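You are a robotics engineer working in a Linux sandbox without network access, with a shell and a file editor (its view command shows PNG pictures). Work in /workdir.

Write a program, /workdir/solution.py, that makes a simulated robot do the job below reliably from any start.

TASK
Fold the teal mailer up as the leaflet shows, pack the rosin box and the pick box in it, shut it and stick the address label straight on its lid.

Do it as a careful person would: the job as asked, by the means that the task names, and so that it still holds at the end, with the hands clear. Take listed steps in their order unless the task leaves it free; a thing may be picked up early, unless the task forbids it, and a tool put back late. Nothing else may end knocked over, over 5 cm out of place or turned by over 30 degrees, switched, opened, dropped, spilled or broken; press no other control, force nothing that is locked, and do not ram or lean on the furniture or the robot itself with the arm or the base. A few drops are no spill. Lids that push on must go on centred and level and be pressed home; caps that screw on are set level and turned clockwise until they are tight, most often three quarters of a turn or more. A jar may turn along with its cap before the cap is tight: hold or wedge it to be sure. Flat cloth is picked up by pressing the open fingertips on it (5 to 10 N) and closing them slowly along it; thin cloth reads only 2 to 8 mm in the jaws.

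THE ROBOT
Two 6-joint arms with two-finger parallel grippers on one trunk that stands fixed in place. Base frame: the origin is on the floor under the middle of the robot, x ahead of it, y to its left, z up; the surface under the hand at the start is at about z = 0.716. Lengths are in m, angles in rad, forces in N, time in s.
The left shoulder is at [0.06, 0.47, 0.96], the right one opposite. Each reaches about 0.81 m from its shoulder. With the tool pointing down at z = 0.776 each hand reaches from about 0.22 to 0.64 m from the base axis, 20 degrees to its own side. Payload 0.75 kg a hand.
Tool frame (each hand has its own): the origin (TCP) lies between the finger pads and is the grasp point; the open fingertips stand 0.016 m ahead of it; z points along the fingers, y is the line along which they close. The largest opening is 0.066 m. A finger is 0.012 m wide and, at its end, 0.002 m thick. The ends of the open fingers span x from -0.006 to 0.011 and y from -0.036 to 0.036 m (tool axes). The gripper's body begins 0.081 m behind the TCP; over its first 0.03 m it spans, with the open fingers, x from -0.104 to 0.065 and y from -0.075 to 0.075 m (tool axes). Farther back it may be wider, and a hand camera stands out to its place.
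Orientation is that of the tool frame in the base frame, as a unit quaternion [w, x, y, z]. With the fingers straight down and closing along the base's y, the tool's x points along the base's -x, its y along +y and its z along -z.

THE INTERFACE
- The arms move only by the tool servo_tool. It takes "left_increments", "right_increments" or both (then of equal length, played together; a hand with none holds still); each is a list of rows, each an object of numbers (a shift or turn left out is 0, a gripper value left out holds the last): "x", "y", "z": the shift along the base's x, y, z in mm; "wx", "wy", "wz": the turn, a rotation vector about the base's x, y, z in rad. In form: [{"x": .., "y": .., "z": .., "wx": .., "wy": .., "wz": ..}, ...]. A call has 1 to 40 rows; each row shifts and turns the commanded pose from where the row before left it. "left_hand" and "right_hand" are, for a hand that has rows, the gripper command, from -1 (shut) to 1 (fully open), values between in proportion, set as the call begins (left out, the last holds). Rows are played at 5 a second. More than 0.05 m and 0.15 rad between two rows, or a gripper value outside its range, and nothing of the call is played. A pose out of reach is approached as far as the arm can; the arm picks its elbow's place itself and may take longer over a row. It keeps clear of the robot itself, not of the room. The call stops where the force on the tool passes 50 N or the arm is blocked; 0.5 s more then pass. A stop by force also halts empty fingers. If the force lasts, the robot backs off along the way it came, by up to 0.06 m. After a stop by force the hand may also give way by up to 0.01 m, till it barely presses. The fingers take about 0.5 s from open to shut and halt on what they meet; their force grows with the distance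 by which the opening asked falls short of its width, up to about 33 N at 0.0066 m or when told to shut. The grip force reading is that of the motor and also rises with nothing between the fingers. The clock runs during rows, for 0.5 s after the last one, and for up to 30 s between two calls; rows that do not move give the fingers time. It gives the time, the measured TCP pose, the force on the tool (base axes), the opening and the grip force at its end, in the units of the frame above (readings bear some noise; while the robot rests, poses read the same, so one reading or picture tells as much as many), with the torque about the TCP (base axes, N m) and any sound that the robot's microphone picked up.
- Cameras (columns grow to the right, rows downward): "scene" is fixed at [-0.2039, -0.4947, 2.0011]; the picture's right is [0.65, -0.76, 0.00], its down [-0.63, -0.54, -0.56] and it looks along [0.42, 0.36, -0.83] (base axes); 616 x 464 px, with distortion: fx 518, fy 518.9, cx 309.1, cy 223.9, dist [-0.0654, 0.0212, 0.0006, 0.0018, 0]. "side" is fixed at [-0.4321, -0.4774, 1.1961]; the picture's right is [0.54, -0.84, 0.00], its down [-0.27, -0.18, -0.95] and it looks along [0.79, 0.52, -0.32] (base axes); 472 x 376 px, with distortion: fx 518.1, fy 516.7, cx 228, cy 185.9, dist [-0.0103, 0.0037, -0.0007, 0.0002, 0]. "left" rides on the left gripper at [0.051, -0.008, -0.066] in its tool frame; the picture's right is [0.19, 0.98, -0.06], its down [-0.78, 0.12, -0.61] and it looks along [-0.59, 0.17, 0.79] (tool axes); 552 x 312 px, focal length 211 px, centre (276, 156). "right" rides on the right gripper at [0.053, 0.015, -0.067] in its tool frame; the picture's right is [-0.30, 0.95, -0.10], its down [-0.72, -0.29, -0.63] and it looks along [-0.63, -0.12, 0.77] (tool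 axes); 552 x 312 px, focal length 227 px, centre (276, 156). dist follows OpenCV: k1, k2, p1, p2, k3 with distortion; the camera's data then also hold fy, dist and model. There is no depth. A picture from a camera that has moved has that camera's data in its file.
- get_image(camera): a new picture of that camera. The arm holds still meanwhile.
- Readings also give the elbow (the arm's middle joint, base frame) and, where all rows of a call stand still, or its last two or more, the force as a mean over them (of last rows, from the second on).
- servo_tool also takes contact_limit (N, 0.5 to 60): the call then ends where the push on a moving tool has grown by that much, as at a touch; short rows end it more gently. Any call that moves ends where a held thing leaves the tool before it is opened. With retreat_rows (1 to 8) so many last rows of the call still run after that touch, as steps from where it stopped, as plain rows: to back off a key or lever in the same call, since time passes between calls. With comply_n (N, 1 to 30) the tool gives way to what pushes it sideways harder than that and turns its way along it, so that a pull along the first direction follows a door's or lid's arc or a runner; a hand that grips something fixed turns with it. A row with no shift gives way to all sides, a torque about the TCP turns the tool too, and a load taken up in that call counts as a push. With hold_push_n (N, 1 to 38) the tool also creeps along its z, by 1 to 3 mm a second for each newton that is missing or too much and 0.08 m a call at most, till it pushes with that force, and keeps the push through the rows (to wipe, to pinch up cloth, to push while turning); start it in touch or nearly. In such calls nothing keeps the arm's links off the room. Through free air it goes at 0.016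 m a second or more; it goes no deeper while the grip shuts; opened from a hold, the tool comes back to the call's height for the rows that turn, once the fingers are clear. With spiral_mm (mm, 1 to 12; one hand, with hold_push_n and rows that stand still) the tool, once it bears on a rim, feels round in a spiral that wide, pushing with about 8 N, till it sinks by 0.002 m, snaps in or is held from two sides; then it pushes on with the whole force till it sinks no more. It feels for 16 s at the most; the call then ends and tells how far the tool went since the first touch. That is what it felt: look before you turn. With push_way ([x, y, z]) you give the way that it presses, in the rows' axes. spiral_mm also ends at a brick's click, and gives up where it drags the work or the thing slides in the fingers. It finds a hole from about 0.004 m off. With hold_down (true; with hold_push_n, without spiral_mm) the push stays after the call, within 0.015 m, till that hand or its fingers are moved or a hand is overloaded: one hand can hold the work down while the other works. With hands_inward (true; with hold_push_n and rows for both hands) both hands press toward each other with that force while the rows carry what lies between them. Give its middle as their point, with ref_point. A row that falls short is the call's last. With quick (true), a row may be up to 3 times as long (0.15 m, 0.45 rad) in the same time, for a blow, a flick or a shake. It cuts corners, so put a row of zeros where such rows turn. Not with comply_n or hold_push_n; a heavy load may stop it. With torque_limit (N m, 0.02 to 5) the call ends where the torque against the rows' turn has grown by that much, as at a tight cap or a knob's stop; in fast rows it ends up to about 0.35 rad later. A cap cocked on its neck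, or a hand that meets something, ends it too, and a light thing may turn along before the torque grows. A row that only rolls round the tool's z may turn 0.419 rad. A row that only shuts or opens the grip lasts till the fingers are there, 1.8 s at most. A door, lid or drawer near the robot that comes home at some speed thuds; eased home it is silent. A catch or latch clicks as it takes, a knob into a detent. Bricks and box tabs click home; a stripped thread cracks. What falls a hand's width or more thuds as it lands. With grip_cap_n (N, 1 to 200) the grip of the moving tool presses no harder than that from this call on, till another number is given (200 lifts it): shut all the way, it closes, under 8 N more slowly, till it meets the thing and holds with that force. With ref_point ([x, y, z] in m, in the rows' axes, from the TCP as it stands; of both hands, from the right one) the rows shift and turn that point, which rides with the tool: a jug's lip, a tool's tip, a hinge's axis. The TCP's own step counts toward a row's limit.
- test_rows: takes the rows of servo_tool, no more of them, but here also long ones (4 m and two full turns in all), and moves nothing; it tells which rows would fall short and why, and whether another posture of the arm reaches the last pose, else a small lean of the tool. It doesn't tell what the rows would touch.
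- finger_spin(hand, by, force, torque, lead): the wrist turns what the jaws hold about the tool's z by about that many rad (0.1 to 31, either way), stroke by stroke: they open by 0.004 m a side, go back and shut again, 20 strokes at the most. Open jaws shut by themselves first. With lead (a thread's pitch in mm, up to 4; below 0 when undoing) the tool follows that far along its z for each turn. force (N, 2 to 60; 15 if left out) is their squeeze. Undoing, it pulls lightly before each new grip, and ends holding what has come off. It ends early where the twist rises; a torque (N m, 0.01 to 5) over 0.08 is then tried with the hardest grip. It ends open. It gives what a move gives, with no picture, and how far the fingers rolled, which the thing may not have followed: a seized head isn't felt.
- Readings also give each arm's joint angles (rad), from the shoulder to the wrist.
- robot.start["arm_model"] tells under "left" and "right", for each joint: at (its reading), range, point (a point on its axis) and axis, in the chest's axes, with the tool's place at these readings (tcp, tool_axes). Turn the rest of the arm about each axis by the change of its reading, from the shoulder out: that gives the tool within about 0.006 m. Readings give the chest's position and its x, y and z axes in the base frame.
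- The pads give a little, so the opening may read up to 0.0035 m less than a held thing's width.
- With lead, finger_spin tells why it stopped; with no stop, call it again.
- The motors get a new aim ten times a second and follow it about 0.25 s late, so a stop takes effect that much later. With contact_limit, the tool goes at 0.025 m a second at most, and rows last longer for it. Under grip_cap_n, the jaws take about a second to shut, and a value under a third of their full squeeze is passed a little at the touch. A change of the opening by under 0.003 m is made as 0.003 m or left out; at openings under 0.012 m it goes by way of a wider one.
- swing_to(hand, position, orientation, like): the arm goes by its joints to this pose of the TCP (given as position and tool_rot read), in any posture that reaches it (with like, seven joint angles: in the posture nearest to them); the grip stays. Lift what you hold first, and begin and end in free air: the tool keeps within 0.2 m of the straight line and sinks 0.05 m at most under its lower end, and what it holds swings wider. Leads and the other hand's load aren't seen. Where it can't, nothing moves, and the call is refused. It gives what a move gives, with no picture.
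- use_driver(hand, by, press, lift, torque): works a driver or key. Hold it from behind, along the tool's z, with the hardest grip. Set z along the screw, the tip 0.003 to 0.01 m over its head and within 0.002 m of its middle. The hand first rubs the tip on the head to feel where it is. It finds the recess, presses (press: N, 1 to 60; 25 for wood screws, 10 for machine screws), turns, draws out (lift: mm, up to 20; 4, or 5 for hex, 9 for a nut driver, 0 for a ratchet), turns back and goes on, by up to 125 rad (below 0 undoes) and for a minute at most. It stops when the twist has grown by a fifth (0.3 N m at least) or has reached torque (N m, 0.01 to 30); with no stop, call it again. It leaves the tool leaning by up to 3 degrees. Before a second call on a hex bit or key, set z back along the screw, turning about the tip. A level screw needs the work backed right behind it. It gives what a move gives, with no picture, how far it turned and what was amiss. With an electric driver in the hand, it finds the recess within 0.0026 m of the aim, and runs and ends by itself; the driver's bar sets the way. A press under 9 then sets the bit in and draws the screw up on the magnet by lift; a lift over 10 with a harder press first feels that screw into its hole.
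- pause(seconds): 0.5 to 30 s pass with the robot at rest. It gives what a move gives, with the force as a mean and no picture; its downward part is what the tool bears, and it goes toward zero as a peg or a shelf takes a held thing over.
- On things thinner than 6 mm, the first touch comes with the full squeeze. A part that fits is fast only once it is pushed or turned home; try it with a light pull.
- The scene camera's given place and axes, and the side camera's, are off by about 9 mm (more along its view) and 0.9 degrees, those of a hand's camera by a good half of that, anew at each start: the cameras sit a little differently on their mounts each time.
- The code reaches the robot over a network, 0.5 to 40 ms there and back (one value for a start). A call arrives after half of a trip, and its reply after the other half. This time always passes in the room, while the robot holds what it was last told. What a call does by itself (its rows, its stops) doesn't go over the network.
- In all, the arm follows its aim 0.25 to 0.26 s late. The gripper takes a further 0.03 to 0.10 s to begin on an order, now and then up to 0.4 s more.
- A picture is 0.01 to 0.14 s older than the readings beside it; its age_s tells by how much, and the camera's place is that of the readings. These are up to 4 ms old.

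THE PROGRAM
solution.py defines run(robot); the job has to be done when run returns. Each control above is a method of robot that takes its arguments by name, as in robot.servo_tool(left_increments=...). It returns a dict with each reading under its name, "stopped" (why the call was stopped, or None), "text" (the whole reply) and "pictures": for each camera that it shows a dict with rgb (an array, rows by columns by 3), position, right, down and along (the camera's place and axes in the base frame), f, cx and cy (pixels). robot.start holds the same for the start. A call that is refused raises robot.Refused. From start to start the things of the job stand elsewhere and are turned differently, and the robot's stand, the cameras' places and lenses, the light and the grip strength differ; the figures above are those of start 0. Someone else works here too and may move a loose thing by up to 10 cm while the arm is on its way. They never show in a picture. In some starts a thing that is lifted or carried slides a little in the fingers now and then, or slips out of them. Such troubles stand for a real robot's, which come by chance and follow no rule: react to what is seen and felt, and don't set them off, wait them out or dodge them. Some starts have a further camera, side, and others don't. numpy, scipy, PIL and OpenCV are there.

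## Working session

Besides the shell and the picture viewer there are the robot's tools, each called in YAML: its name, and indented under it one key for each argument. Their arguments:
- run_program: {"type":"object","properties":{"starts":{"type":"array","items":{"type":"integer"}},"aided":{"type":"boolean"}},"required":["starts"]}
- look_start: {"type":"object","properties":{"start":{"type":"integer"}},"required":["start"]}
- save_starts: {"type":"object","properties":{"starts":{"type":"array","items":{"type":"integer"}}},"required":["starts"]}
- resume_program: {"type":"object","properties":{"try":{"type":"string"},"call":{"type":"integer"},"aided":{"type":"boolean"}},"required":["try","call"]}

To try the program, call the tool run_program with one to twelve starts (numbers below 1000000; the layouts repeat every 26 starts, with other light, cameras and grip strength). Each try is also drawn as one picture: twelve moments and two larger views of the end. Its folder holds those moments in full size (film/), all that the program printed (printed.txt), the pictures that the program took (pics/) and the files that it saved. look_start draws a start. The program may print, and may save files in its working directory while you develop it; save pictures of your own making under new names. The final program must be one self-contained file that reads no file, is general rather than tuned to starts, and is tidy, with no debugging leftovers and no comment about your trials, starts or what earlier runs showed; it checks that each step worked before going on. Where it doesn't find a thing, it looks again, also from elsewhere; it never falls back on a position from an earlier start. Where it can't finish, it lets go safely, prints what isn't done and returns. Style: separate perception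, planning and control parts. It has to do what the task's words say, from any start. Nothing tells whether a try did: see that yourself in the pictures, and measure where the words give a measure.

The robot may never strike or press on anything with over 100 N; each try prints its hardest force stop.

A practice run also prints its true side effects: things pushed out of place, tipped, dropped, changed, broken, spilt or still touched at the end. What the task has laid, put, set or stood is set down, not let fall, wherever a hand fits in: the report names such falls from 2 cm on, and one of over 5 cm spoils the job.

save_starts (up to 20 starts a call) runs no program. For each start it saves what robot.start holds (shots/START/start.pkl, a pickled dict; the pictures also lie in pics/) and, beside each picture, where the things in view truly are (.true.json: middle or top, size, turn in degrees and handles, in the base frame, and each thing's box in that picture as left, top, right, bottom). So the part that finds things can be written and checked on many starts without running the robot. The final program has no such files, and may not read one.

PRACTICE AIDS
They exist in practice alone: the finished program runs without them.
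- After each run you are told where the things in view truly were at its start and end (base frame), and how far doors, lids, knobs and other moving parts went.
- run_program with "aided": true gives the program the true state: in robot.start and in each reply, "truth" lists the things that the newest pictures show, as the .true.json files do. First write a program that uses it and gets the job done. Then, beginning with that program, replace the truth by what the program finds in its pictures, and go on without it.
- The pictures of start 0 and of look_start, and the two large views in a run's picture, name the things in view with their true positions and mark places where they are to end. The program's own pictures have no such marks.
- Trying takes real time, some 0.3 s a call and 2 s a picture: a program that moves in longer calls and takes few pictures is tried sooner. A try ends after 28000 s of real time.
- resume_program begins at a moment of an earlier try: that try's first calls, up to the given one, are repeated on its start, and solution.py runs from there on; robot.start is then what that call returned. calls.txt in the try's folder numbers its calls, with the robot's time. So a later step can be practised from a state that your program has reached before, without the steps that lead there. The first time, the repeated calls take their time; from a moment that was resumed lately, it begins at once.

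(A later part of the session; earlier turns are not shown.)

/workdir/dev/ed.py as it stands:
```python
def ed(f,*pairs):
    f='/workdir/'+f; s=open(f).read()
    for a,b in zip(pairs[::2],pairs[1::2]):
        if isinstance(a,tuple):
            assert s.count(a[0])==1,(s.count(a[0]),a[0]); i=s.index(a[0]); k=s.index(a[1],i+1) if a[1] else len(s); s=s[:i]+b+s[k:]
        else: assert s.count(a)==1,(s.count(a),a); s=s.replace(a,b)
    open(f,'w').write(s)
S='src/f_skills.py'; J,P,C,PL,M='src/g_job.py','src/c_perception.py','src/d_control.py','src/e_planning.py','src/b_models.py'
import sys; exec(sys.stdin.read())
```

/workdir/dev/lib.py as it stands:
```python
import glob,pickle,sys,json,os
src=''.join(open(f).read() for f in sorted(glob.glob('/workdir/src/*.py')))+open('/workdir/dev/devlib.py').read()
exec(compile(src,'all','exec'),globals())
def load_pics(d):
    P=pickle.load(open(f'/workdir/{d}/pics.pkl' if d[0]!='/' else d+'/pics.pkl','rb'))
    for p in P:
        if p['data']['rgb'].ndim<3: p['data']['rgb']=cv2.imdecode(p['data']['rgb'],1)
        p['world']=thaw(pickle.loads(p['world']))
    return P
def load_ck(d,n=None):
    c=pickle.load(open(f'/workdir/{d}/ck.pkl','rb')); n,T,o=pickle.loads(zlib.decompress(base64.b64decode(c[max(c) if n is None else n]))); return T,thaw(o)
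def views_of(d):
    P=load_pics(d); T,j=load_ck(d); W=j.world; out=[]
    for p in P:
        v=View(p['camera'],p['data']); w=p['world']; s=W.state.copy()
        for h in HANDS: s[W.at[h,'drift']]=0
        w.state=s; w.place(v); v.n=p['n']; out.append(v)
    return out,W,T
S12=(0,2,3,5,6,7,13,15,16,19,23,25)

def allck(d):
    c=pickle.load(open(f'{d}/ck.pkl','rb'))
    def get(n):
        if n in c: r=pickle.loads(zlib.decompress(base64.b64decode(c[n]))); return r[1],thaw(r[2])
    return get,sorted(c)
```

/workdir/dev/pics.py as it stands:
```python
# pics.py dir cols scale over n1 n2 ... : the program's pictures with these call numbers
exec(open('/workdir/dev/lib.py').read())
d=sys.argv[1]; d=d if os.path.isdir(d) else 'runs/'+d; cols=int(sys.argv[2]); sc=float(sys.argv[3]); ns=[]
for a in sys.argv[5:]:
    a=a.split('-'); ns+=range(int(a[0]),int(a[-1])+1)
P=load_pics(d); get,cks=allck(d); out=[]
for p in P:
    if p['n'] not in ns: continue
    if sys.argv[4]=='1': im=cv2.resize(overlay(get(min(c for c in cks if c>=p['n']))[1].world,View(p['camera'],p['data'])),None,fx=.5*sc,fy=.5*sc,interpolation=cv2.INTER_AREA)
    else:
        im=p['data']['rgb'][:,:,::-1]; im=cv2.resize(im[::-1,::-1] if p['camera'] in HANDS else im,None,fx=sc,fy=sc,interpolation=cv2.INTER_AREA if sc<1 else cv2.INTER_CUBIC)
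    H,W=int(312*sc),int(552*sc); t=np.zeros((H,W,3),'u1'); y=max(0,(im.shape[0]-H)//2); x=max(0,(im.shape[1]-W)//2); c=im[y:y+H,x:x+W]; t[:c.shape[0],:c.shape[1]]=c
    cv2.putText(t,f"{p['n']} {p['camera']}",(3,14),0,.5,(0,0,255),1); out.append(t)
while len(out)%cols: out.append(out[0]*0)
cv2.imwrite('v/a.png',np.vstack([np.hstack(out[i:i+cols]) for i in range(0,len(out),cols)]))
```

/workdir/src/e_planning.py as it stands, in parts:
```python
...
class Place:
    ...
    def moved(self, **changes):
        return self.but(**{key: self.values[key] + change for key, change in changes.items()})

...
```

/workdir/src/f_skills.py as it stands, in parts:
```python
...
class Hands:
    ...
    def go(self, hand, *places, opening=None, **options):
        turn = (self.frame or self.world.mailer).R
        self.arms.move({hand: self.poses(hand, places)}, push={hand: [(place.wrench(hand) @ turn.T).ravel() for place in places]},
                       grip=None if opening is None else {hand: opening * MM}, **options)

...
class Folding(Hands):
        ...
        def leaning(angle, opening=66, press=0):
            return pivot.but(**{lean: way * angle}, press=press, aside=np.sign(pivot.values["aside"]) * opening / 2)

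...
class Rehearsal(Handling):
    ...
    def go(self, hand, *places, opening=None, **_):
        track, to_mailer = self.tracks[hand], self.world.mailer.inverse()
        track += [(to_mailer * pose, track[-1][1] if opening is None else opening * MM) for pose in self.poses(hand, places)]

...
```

```bash
cd /workdir && python3 dev/ed.py <<'E'
ed(S,'''        pivot = pivot.moved(**{"y": -3 * way} if lean == "fore" else {"x": -3})
''','''        axis, to_edge = ("y", way) if lean == "fore" else ("x", 1)
        pivot = pivot.moved(**{axis: -3 * to_edge})
''','''        self.go(hand, leaning(22, press=8), leaning(22), leaning(22).moved(z=5), leaning(22).moved(z=60), opening=66, grip_cap_n=200)
''','''        clear = leaning(22).moved(z=6, **{axis: 11 * to_edge})
        self.go(hand, leaning(22, press=8), leaning(22), leaning(22).moved(z=3), clear, clear.moved(z=54), opening=66, grip_cap_n=200)
''')
E
grep -n "class Bench" -A215 src/c_perception.py | sed -n 1,135p | cut -d- -f2- | cut -c1-170; cat dev/mkover.py dev/tstand.py | cut -c1-240
```

```text
483:class Bench:
    """What lies on the table besides the mailer, told by how it differs from the table's colour."""

    def __init__(self, world, views):
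        """The views show the flat blank; the table's colour in each camera is taken from around it."""
        self.world = world
        self.things = {}    # poses of the middles of their footprints
        self.chart, self.bare = Chart.level(world.table), None
        ring = world.mailer(EDGES[1] + 20 * MM * EDGES[3])
        samples = {}
        for view in views:
            column, line = view.project(ring[view.shows(ring)]).astype(int).T
            samples.setdefault(view.camera, []).extend(view.chroma[line, column][view.teal_votes[line, column] < 0])
        self.wood = {camera: np.median(found, axis=0) for camera, found in samples.items() if len(found) > 20}

    def tint(self, view):
        """Each pixel's colour along the table's (1 = the same) and across it."""
        wood = self.wood[view.camera]
        return view.chroma @ wood / (wood @ wood), view.chroma @ [wood[1], -wood[0]] / (wood @ wood)

    def share(self, views, height, test):
        """For each cell at this height above the table: the share of the pictures in which it passes the test."""
        chart = Chart.level(self.world.table + height)
        passed, seen = 0, 0.5
        for view in views:
            if view.camera in self.wood:
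                passes = test(view)
                passed, seen = passed + chart.lay(view, passes), seen + chart.lay(view, passes | (view.brightness > 75))
        return passed / seen

    def is_bare(self, view):
        along, across = self.tint(view)
        return (np.abs(along - 1.15) < 0.55) & (np.abs(across) < 0.25) & (view.brightness > 60) | (view.teal_votes > 0)

    def is_white(self, view):
        return (self.tint(view)[0] < 0.6) & (view.rgb.min(axis=2) > 120) & (view.tealness < 0.08)

    def is_red(self, view):
        redder, yellower = np.moveaxis(view.chroma - self.wood[view.camera], 2, 0)
        return (redder > 0.25) & (redder > yellower + 0.3) & (view.brightness > 50)

    def is_yellow(self, view):
        redder, yellower = np.moveaxis(view.chroma - self.wood[view.camera], 2, 0)
        return (yellower - 1.5 * redder > 0.25) & (yellower > -0.1) & (view.brightness > 70) & (view.tealness < 0)

    def map_table(self, views):
        self.bare = np.clip(4 * (self.share(views, 0, self.is_bare) - 0.4), -1, 1)

    def note(self, name, found, least):
        score, pose = found
        if score > least:
            self.things[name] = pose
        return score > least

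    def find_stand(self, views):
        """The leaflet's stand shows teal drawings and covers the table, which is bare before it and beside one end."""
        drawings = cv2.dilate(np.float32(self.share(views, 0.05, lambda view: view.teal_votes > 0) > 0.08), np.ones((15, 15)))
        width, depth, rim = *STAND[:2], 0.03
        front = [(rectangle((width, rim)) - (depth - inside * rim) / 2 * EY, inside) for inside in (1, -1)]
        ends = [[(rectangle((rim, 0.8 * depth)) + [side * (width - inside * rim) / 2, -0.1 * depth, 0], inside)
                 for inside in (1, -1)] for side in (1, -1)]
        whole = [(rectangle(STAND), 1)]
        found = [self.chart.match([(drawings, whole), *[(-self.bare, parts) for parts in (whole, front, end)]],
                                  np.arange(-130, -49, 2) * DEG) for end in ends]
        return self.note("stand", max(found, key=lambda each: each[0]), 0.5)

    def find_wall(self):
        """The wall is where the bare table ends; the stand hides part of that edge."""
        bare, strip = self.bare * (self.chart.points[..., 0] > 0.55), rectangle((1.0, 0.08))
        if "stand" in self.things:
            bare[np.abs(self.things["stand"].inverse()(self.chart.points)[..., 0]) < STAND[0] / 2 + 0.02] = 0
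        return self.note("wall", self.chart.match([(-bare, [(strip + 0.04 * EY, 1)]), (bare, [(strip - 0.04 * EY, 1)])],
                                                  np.arange(-120, -59, 3) * DEG), 0.45)

    def find_feeder(self, views):
        """A white patch on a block; of the best matches, that on which a hand camera sees the label's edges."""
        white, found = self.share(views, FEEDER[2], self.is_white), []
        for _ in range(3):
            score, pose = self.chart.match([(-self.bare, [(rectangle(FEEDER, 0.025), -1), (rectangle(FEEDER), 1)]),
                                            (white, [(rectangle(FEEDER, 0.04), -0.15), (LABEL_ON_FEEDER(rectangle(LABEL)), 1)])],
                                           np.arange(-180, 180, 4) * DEG)
            label = pose * LABEL_ON_FEEDER
            plain = max(trace_rectangle([view], label, LABEL, 0.08)[2] for view in views if view.camera in HANDS)
            found.append(((score + plain) / 2, pose))
            white *= np.linalg.norm((self.chart.points - label.p)[..., :2], axis=2) > 0.08
        return self.note("feeder", max(found, key=lambda each: each[0]), 0.45)

    def match_box(self, name, views):
        """A box shows coloured ends with a white band between them, and table or card around it."""
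        size = BOXES[name]
        top, band = rectangle(size), rectangle(size) * [1, BOX_BAND, 1]
        ring, rim = rectangle(size, 0.03), (rectangle(size, 0.006), 0)
        colour, white, bare = (self.share(views, size[2], test)
                               for test in (self.is_red if name == "rosin box" else self.is_yellow, self.is_white, self.is_bare))
        return self.chart.match([(colour, [(ring, -0.2), rim, (top, 1), (band, 0)]), (white, [(ring, -0.2), rim, (band, 1)]),
                                 (bare, [(ring, 1), rim])], np.arange(0, 180, 10) * DEG)

    def find_box(self, name, views):
        groups = [views] + [[view] for view in views if view.camera in HANDS]
        return self.note(name, max((self.match_box(name, group) for group in groups), key=lambda found: found[0]), 0.15)

    def follow_box(self, name, views):
        """Notice if views that were not aimed at a box plainly show that it has been shifted."""
        score, pose = self.match_box(name, views)
        if name in self.things and 25 * MM < np.linalg.norm(pose.p - self.things[name].p) < 120 * MM:
            self.note(name, (score, pose), 0.35)

    def spot_box(self, name, view, guess):
        """A score and the pose of a box's top near the guess, turned any way: by its edges and those of its paler band."""
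        width, length = np.array(BOXES[name][:2]) / (2 * MM)
        strokes = [(0, x, y) for x in (-1, 1) for y in (-0.4, 0.4)] + [(1, 0, y) for y in (-1, -BOX_BAND, BOX_BAND, 1)]
        red, warmth, found = self.is_red(view), view.chroma.sum(axis=2), []
        for turn in np.arange(-90, 90, 6) * DEG:
            chart = Chart(guess.turned(turn), (0.1, 0.1), 2 * MM)
            sides, ends = chart.edges(view) + 0.25 * ~view.shows(chart.points, 8)
            lines = (cv2.dilate(cv2.blur(sides, (1, int(length / 2))), np.ones((1, 3))),
                     cv2.dilate(cv2.blur(ends, (int(0.9 * width), 1)), np.ones((3, 1))))
            scores = np.mean([shift(np.abs(lines[axis]) ** 0.5, (y * length / 2, x * width / 2), order=0)
                              for axis, x, y in strokes], axis=0) ** 2
            scores *= (cv2.blur(chart.lay(view, red), (17, 17)) > 0.03) == (name == "rosin box")
            band = cv2.blur(chart.lay(view, warmth), (13, 3))
            paler = band < np.maximum(*[shift(band, (end * 0.35 * length, 0), order=0) for end in (1, -1)])
            scores *= np.where(paler, 1, 0.6)
            least_turn = wrap(turn, np.pi / 2) if width == length else turn
            found.append((scores.max(), Pose(chart.points.reshape(-1, 3)[scores.argmax()], guess.turned(least_turn).R)))
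        return max(found, key=lambda each: each[0])

    def trace_box(self, name, view):
        """Sharpen a box's pose from a close view. Returns whether it is there."""
        lift = BOXES[name][2] * EZ
        score, top = self.spot_box(name, view, self.things[name].shifted(lift))
        top = fit_rectangle([view], top, BOXES[name], 0.12, 7 * MM, np.arange(-6, 6.1, 1) * DEG)[0]
        return self.note(name, (score, top.shifted(-lift)), 0.65)

    def packed(self, name):
# first overlook views (+ table map) of runs -> dev/over/N.pkl
exec(open('/workdir/dev/lib.py').read())
os.makedirs('dev/over',exist_ok=True)
for d in sorted(glob.glob('runs/1*_start*')):
    n=int(d.split('start')[1])
    if os.path.exists(f'dev/over/{n}.pkl') or not os.path.exists(d+'/pics.pkl') or not os.path.exists(d+'/ck.pkl'): continue
    m=re.search(r'# (\d+) look_around',open(d+'/log.txt').read())
    if not m or int(m[1])>70: continue
    a=int(m[1]); get,ks=allck(d); j=next(j for j in (get(k)[1] for k in ks if k>a+14) if j.bench.bare is not None)
    P=[p for p in pickle.load(open(d+'/pics.pkl','rb')) if a<p['n']<=a+14+len(j.world.fixed)]; V=[]
    for p in P:
        v=View(p['camera'],{**p['data'],'rgb':cv2.imdecode(p['data']['rgb'],1)}); thaw(pickle.loads(p['world'])).place(v); V.append((p['camera'],p['data'],v.pose.p,v.pose.R))
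    pickle.dump((V,freeze(j.bench),P[-1]['truth']),open(f'dev/over/{n}.pkl','wb')); print(n,end=' ',flush=True)
exec(open('/workdir/dev/lib.py').read())
ims=[]
for n in sorted([int(f[:-4]) for f in os.listdir('dev/over')],key=lambda n:(n%26,n)):
    if sys.argv[1:] and str(n) not in sys.argv[1:]: continue
    V,b,T=pickle.load(open(f'dev/over/{n}.pkl','rb')); b=thaw(b); b.things={}; sc={}; vs=[]
    for c,d,p,R in V: v=View(c,{**d,'rgb':cv2.imdecode(d['rgb'],1)}); v.pose=Pose(p,R); vs.append(v)
    def note(name,found,least): sc[name]=found[0]; return Bench.note(b,name,found,least)
    b.note=note; b.find_stand(vs); b.find_wall()
    print(n%26,n,*[f"{k} {sc[k]:.2f} {iv(p.p[:2]*1e3)}/{p.yaw/DEG:.0f}" for k,p in b.things.items()])
    im=cv2.cvtColor(((b.bare+1)*110).astype('u1'),cv2.COLOR_GRAY2BGR)
    px=lambda P:((P[:,:2]-b.chart.points[0,0,:2])/b.chart.cell).round().astype('i4')
    if 'stand' in b.things: cv2.polylines(im,[px(b.things['stand'](rectangle(STAND)))],True,(0,0,255),2)
    if 'wall' in b.things: cv2.polylines(im,[px(b.things['wall'](rectangle((3,0))))],True,(0,200,0),2)
    im=np.ascontiguousarray(im[::-1]); cv2.putText(im,f'{n%26}:{n}',(3,20),0,.7,(255,160,0),2); ims.append(cv2.resize(im,None,fx=.55,fy=.55,interpolation=cv2.INTER_AREA))
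C=min(11,len(ims)); ims+=[ims[0]*0]*(-len(ims)%C)
cv2.imwrite('/workdir/v/a.png',np.vstack([np.hstack(ims[i:i+C]) for i in range(0,len(ims),C)]))
```

```bash
cd /workdir && python3 dev/mkover.py; python3 dev/tstand.py | awk '{printf "%s; ", $0} END {print ""}' | sed 's/stand //g; s/wall/w/g' | fold -w 4000; cp v/a.png v/b.png; python3 dev/pics.py runs/117_start276 3 0.8 0 44 46 48 51 58 59 >/dev/null 2>&1
```

```text
201 203 204 206 210 211 214 215 218 220 221 222 260 261 264 265 268 269 271 275 276 277 278 283 0 52 1.19 766,352/-104 w 0.81 742,-380/-105; 0 78 1.20 766,352/-104 w 0.56 802,-352/-99; 0 260 0.81 770,356/-104 w 0.58 798,-152/-105; 1 79 1.29 698,432/-100 w 0.81 778,-260/-96; 1 261 1.22 702,432/-100 w 0.84 782,-312/-93; 2 54 1.21 650,284/-116 w 0.67 762,-300/-99; 2 80 1.29 650,288/-116 w 0.67 754,-356/-99; 2 210 1.21 646,288/-116; 3 55 1.06 762,316/-106; 3 81 1.17 754,312/-106 w 0.46 866,-284/-93; 3 211 1.17 754,316/-106 w 0.54 698,-384/-105; 4 56 1.13 534,484/-76 w 0.56 826,-240/-84; 4 264 1.25 538,492/-76 w 0.93 798,-220/-81; 5 57 1.29 662,372/-90 w 0.85 802,-280/-99; 5 265 1.30 658,372/-90; 6 32 1.16 538,396/-90 w 0.71 726,-332/-93; 6 58 1.23 526,392/-90 w 0.82 718,-256/-93; 6 214 1.17 526,396/-88 w 0.80 710,-312/-93; 7 59 1.24 534,452/-90 w 0.67 750,-96/-84; 7 215 1.28 534,460/-88 w 0.94 774,-264/-84; 8 86 1.21 574,472/-80 w 0.62 814,-228/-81; 8 268 1.06 570,472/-80 w 0.83 782,-232/-84; 9 61 1.24 574,488/-78 w 0.75 826,-180/-87; 9 269 1.01 578,484/-78 w 0.69 818,-204/-87; 10 62 1.27 558,492/-94 w 0.93 750,-260/-90; 10 88 1.22 550,484/-94 w 0.90 738,-260/-90; 10 114 0.85 562,492/-96; 10 218 1.15 554,488/-94 w 0.75 746,-260/-90; 11 63 1.24 662,424/-98 w 0.58 770,-316/-99; 11 271 1.21 658,424/-96 w 0.88 750,-288/-99; 12 64 1.04 550,544/-94 w 0.81 810,-84/-87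; 12 220 1.22 550,536/-94 w 0.93 818,-232/-87; 13 65 1.21 558,560/-76 w 0.64 858,-56/-78; 13 221 1.21 558,552/-74 w 0.67 866,-116/-78; 14 66 1.18 750,380/-104 w 0.68 758,-352/-99; 14 222 1.26 750,376/-104 w 0.81 754,-336/-99; 15 93 1.09 570,608/-90 w 0.83 858,-116/-81; 15 275 0.86 562,612/-86 w 0.78 858,-104/-81; 16 68 1.27 554,492/-90 w 0.82 802,-192/-81; 16 276 w 0.48 786,-112/-81; 17 95 1.25 594,516/-78 w 0.80 866,-172/-81; 17 277 1.24 582,516/-78 w 0.75 862,-168/-81; 18 96 1.21 606,440/-74 w 0.83 790,-260/-90; 18 278 1.19 610,456/-76 w 0.54 826,-224/-87; 19 97 1.21 758,508/-104 w 0.56 802,-260/-99; 19 123 1.16 762,504/-106 w 0.90 754,-256/-102; 19 201 1.13 758,504/-104 w 0.89 758,-260/-105; 20 72 1.22 586,428/-98 w 0.71 718,-136/-96; 21 203 1.22 622,504/-86; 22 204 1.25 582,468/-84 w 0.93 814,-256/-87; 23 101 1.18 746,344/-98 w 0.78 750,-272/-105; 23 127 1.22 746,336/-98 w 0.70 774,-168/-105; 23 153 1.23 750,328/-98 w 0.74 750,-252/-105; 23 283 1.23 746,340/-98 w 0.83 730,-352/-105; 24 206 1.09 638,396/-96; 25 77 1.15 506,532/-90 w 0.80 846,-184/-78; 
```

View /workdir/v/b.png

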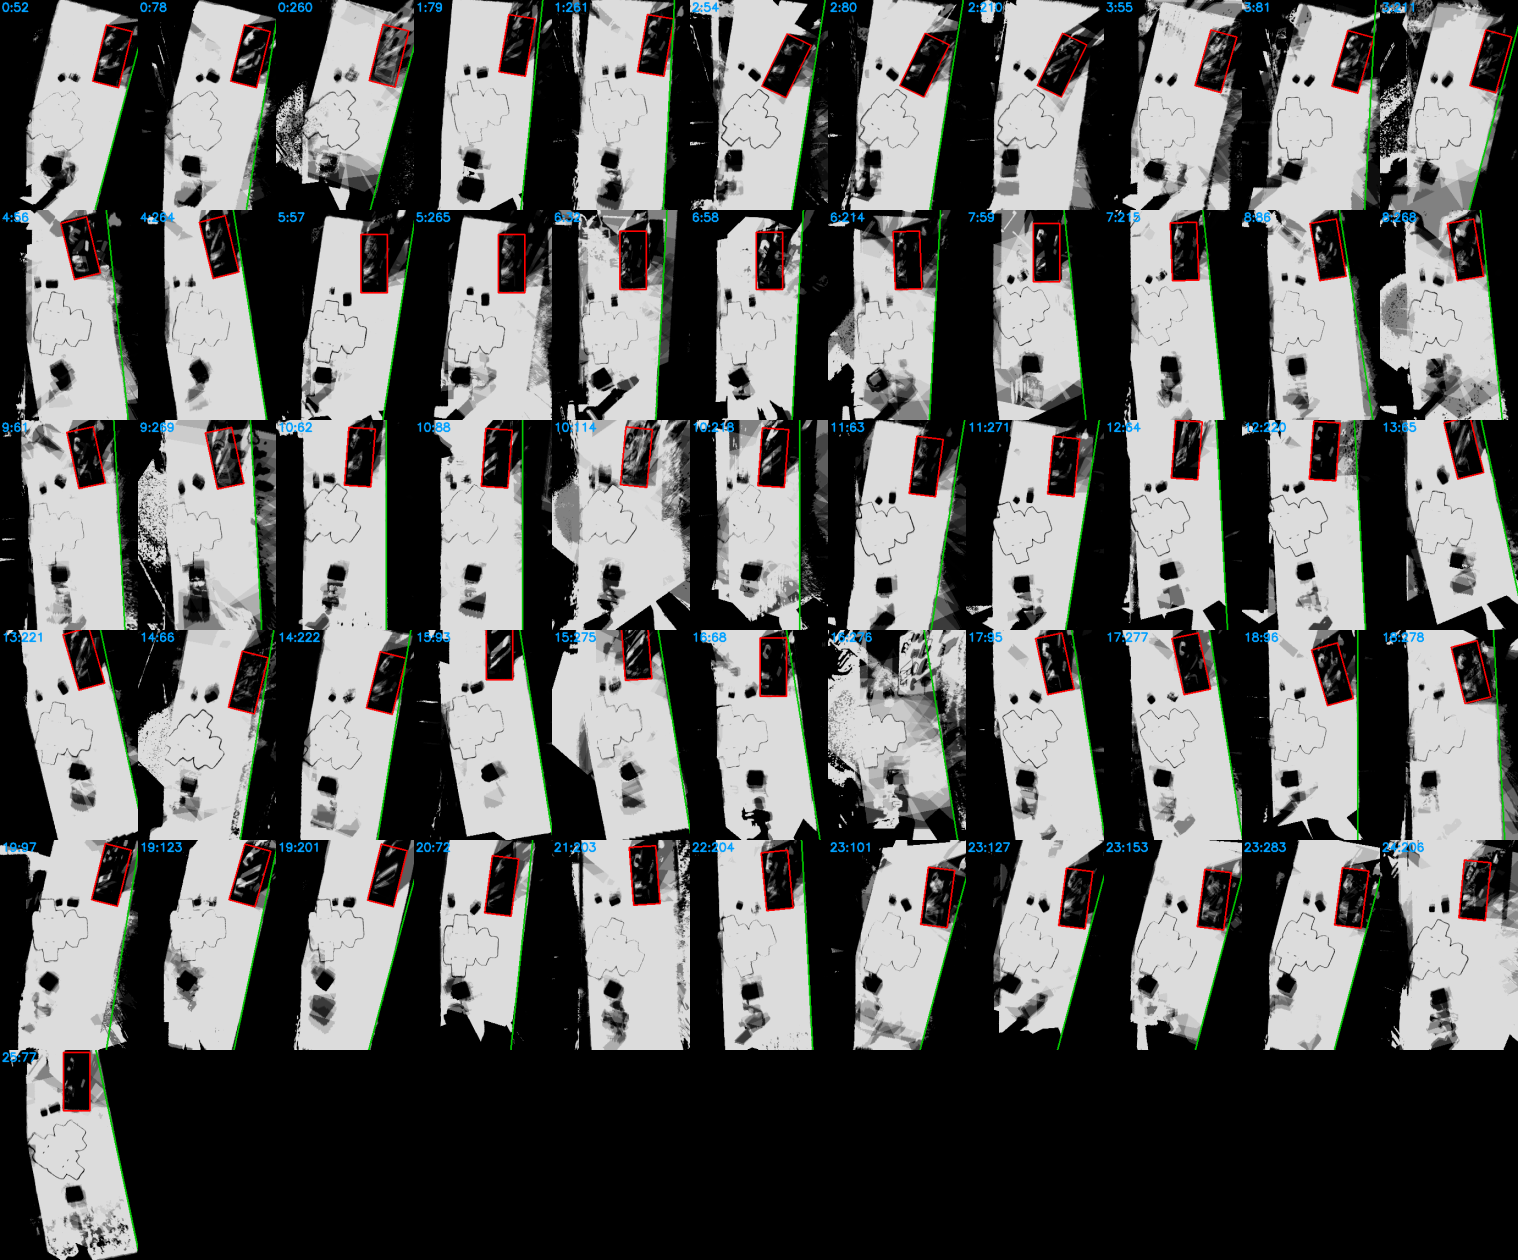

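View /workdir/v/a.png

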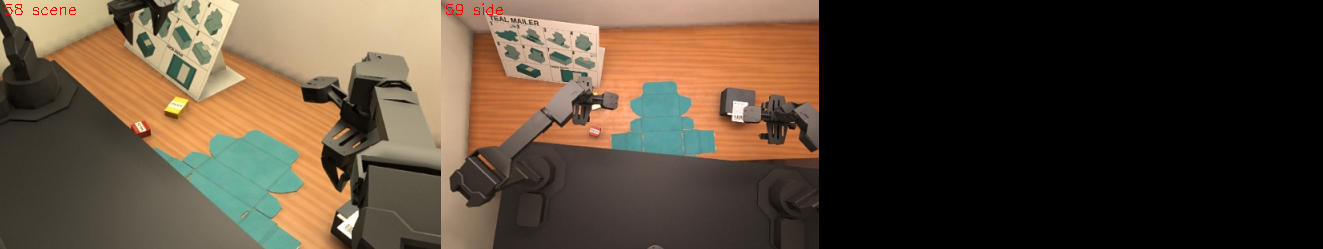

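```bash
cd /workdir && wc -l src/*.py && ls runs | tail -20
```

```text
    97 src/a_geometry.py
   206 src/b_models.py
   646 src/c_perception.py
   209 src/d_control.py
   248 src/e_planning.py
   710 src/f_skills.py
   218 src/g_job.py
  2334 total
110_start221
110_start222
111_start204
112_start204
113_start204
114_start206
115_start206
116_start206
117_start260
117_start261
117_start264
117_start265
117_start268
117_start269
117_start271
117_start275
117_start276
117_start277
117_start278
117_start283
```

```bash
cd /workdir && grep -n "^class \|^def \|    def " src/c_perception.py && cat dev/tstand.py dev/mkover.py
```

```text
5:class View:
8:    def __init__(self, camera, data):
21:    def project(self, points):
25:    def rays(self, pixels):
29:    def on_level(self, pixels, height):
33:    def shows(self, points, margin=4):
38:    def across(self, points, tangents, outwards):
48:    def silhouette(self, outlines):
62:    def sample(image, pixels):
66:    def brightness(self):
70:    def teal_excess(self):
74:    def tealness(self):
78:    def teal_votes(self):
83:    def teal_shares(self):
88:    def chroma(self):
92:def find_steps(view, pixels, normals, reach, signal, inside, outside):
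108:def panel_edges(spacing=4 * MM):
122:def card_points(creases):
127:def card_hits(poses, origin, targets):
144:class World:
152:    def __init__(self, start):
179:    def __getitem__(self, key):
185:    def mailer(self):
190:    def table(self):
194:    def creases(self):
197:    def base(self, hand):
201:    def joint_error(self, hand, q, travel):
206:    def true_joints(self, hand):
209:    def tool(self, hand):
212:    def tip(self, hand):
215:    def mount(self, hand):
218:    def place(self, view):
237:    def place_all(self, views):
244:    def follow(self, reading):
259:    def assume(self, index, values, spreads):
265:    def assume_mailer(self, pose, shift, turn):
268:    def loosen_mailer(self, shift, turn):
272:    def assume_creases(self, degrees, spread_degrees):
276:    def _fit(self, measure, rounds=(1, 0.7, 0.5, 0.3, 0.15, 0.07, 0, 0)):
281:            def reach_of(slopes):
299:    def _update(self, measure, least_share):
306:    def see_fingers(self, view):
312:        def measure(reach_of):
323:    def cover(self, views):
329:    def search_mailer(self, views):
336:        def worth(offsets):
349:    def see_mailer(self, view, least_share=0.3):
355:        def measure(reach_of):
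388:    def find_mailer(self, views, guesses):
407:class Chart:
410:    def __init__(self, pose, reach, cell):
416:    def level(height):
419:    def lay(self, view, image):
422:    def edges(self, view):
428:    def match(self, layers, yaws):
447:def locate_blank(world, views):
454:def fit_rectangle(views, guess, size, play, reach, turns):
477:def trace_rectangle(views, guess, size, play):
483:class Bench:
486:    def __init__(self, world, views):
498:    def tint(self, view):
503:    def share(self, views, height, test):
513:    def is_bare(self, view):
517:    def is_white(self, view):
520:    def is_red(self, view):
524:    def is_yellow(self, view):
528:    def map_table(self, views):
531:    def note(self, name, found, least):
537:    def find_stand(self, views):
549:    def find_wall(self):
557:    def find_feeder(self, views):
570:    def match_box(self, name, views):
580:    def find_box(self, name, views):
584:    def follow_box(self, name, views):
590:    def spot_box(self, name, view, guess):
610:    def trace_box(self, name, view):
617:    def packed(self, name):
624:    def shows_label(self, view, pose):
627:    def trace_label(self, views):
exec(open('/workdir/dev/lib.py').read())
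ims=[]
for n in sorted([int(f[:-4]) for f in os.listdir('dev/over')],key=lambda n:(n%26,n)):
    if sys.argv[1:] and str(n) not in sys.argv[1:]: continue
    V,b,T=pickle.load(open(f'dev/over/{n}.pkl','rb')); b=thaw(b); b.things={}; sc={}; vs=[]
    for c,d,p,R in V: v=View(c,{**d,'rgb':cv2.imdecode(d['rgb'],1)}); v.pose=Pose(p,R); vs.append(v)
    def note(name,found,least): sc[name]=found[0]; return Bench.note(b,name,found,least)
    b.note=note; b.find_stand(vs); b.find_wall()
    print(n%26,n,*[f"{k} {sc[k]:.2f} {iv(p.p[:2]*1e3)}/{p.yaw/DEG:.0f}" for k,p in b.things.items()])
    im=cv2.cvtColor(((b.bare+1)*110).astype('u1'),cv2.COLOR_GRAY2BGR)
    px=lambda P:((P[:,:2]-b.chart.points[0,0,:2])/b.chart.cell).round().astype('i4')
    if 'stand' in b.things: cv2.polylines(im,[px(b.things['stand'](rectangle(STAND)))],True,(0,0,255),2)
    if 'wall' in b.things: cv2.polylines(im,[px(b.things['wall'](rectangle((3,0))))],True,(0,200,0),2)
    im=np.ascontiguousarray(im[::-1]); cv2.putText(im,f'{n%26}:{n}',(3,20),0,.7,(255,160,0),2); ims.append(cv2.resize(im,None,fx=.55,fy=.55,interpolation=cv2.INTER_AREA))
C=min(11,len(ims)); ims+=[ims[0]*0]*(-len(ims)%C)
cv2.imwrite('/workdir/v/a.png',np.vstack([np.hstack(ims[i:i+C]) for i in range(0,len(ims),C)]))
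# first overlook views (+ table map) of runs -> dev/over/N.pkl
exec(open('/workdir/dev/lib.py').read())
os.makedirs('dev/over',exist_ok=True)
for d in sorted(glob.glob('runs/1*_start*')):
    n=int(d.split('start')[1])
    if os.path.exists(f'dev/over/{n}.pkl') or not os.path.exists(d+'/pics.pkl') or not os.path.exists(d+'/ck.pkl'): continue
    m=re.search(r'# (\d+) look_around',open(d+'/log.txt').read())
    if not m or int(m[1])>70: continue
    a=int(m[1]); get,ks=allck(d); j=next(j for j in (get(k)[1] for k in ks if k>a+14) if j.bench.bare is not None)
    P=[p for p in pickle.load(open(d+'/pics.pkl','rb')) if a<p['n']<=a+14+len(j.world.fixed)]; V=[]
    for p in P:
        v=View(p['camera'],{**p['data'],'rgb':cv2.imdecode(p['data']['rgb'],1)}); thaw(pickle.loads(p['world'])).place(v); V.append((p['camera'],p['data'],v.pose.p,v.pose.R))
    pickle.dump((V,freeze(j.bench),P[-1]['truth']),open(f'dev/over/{n}.pkl','wb')); print(n,end=' ',flush=True)
```

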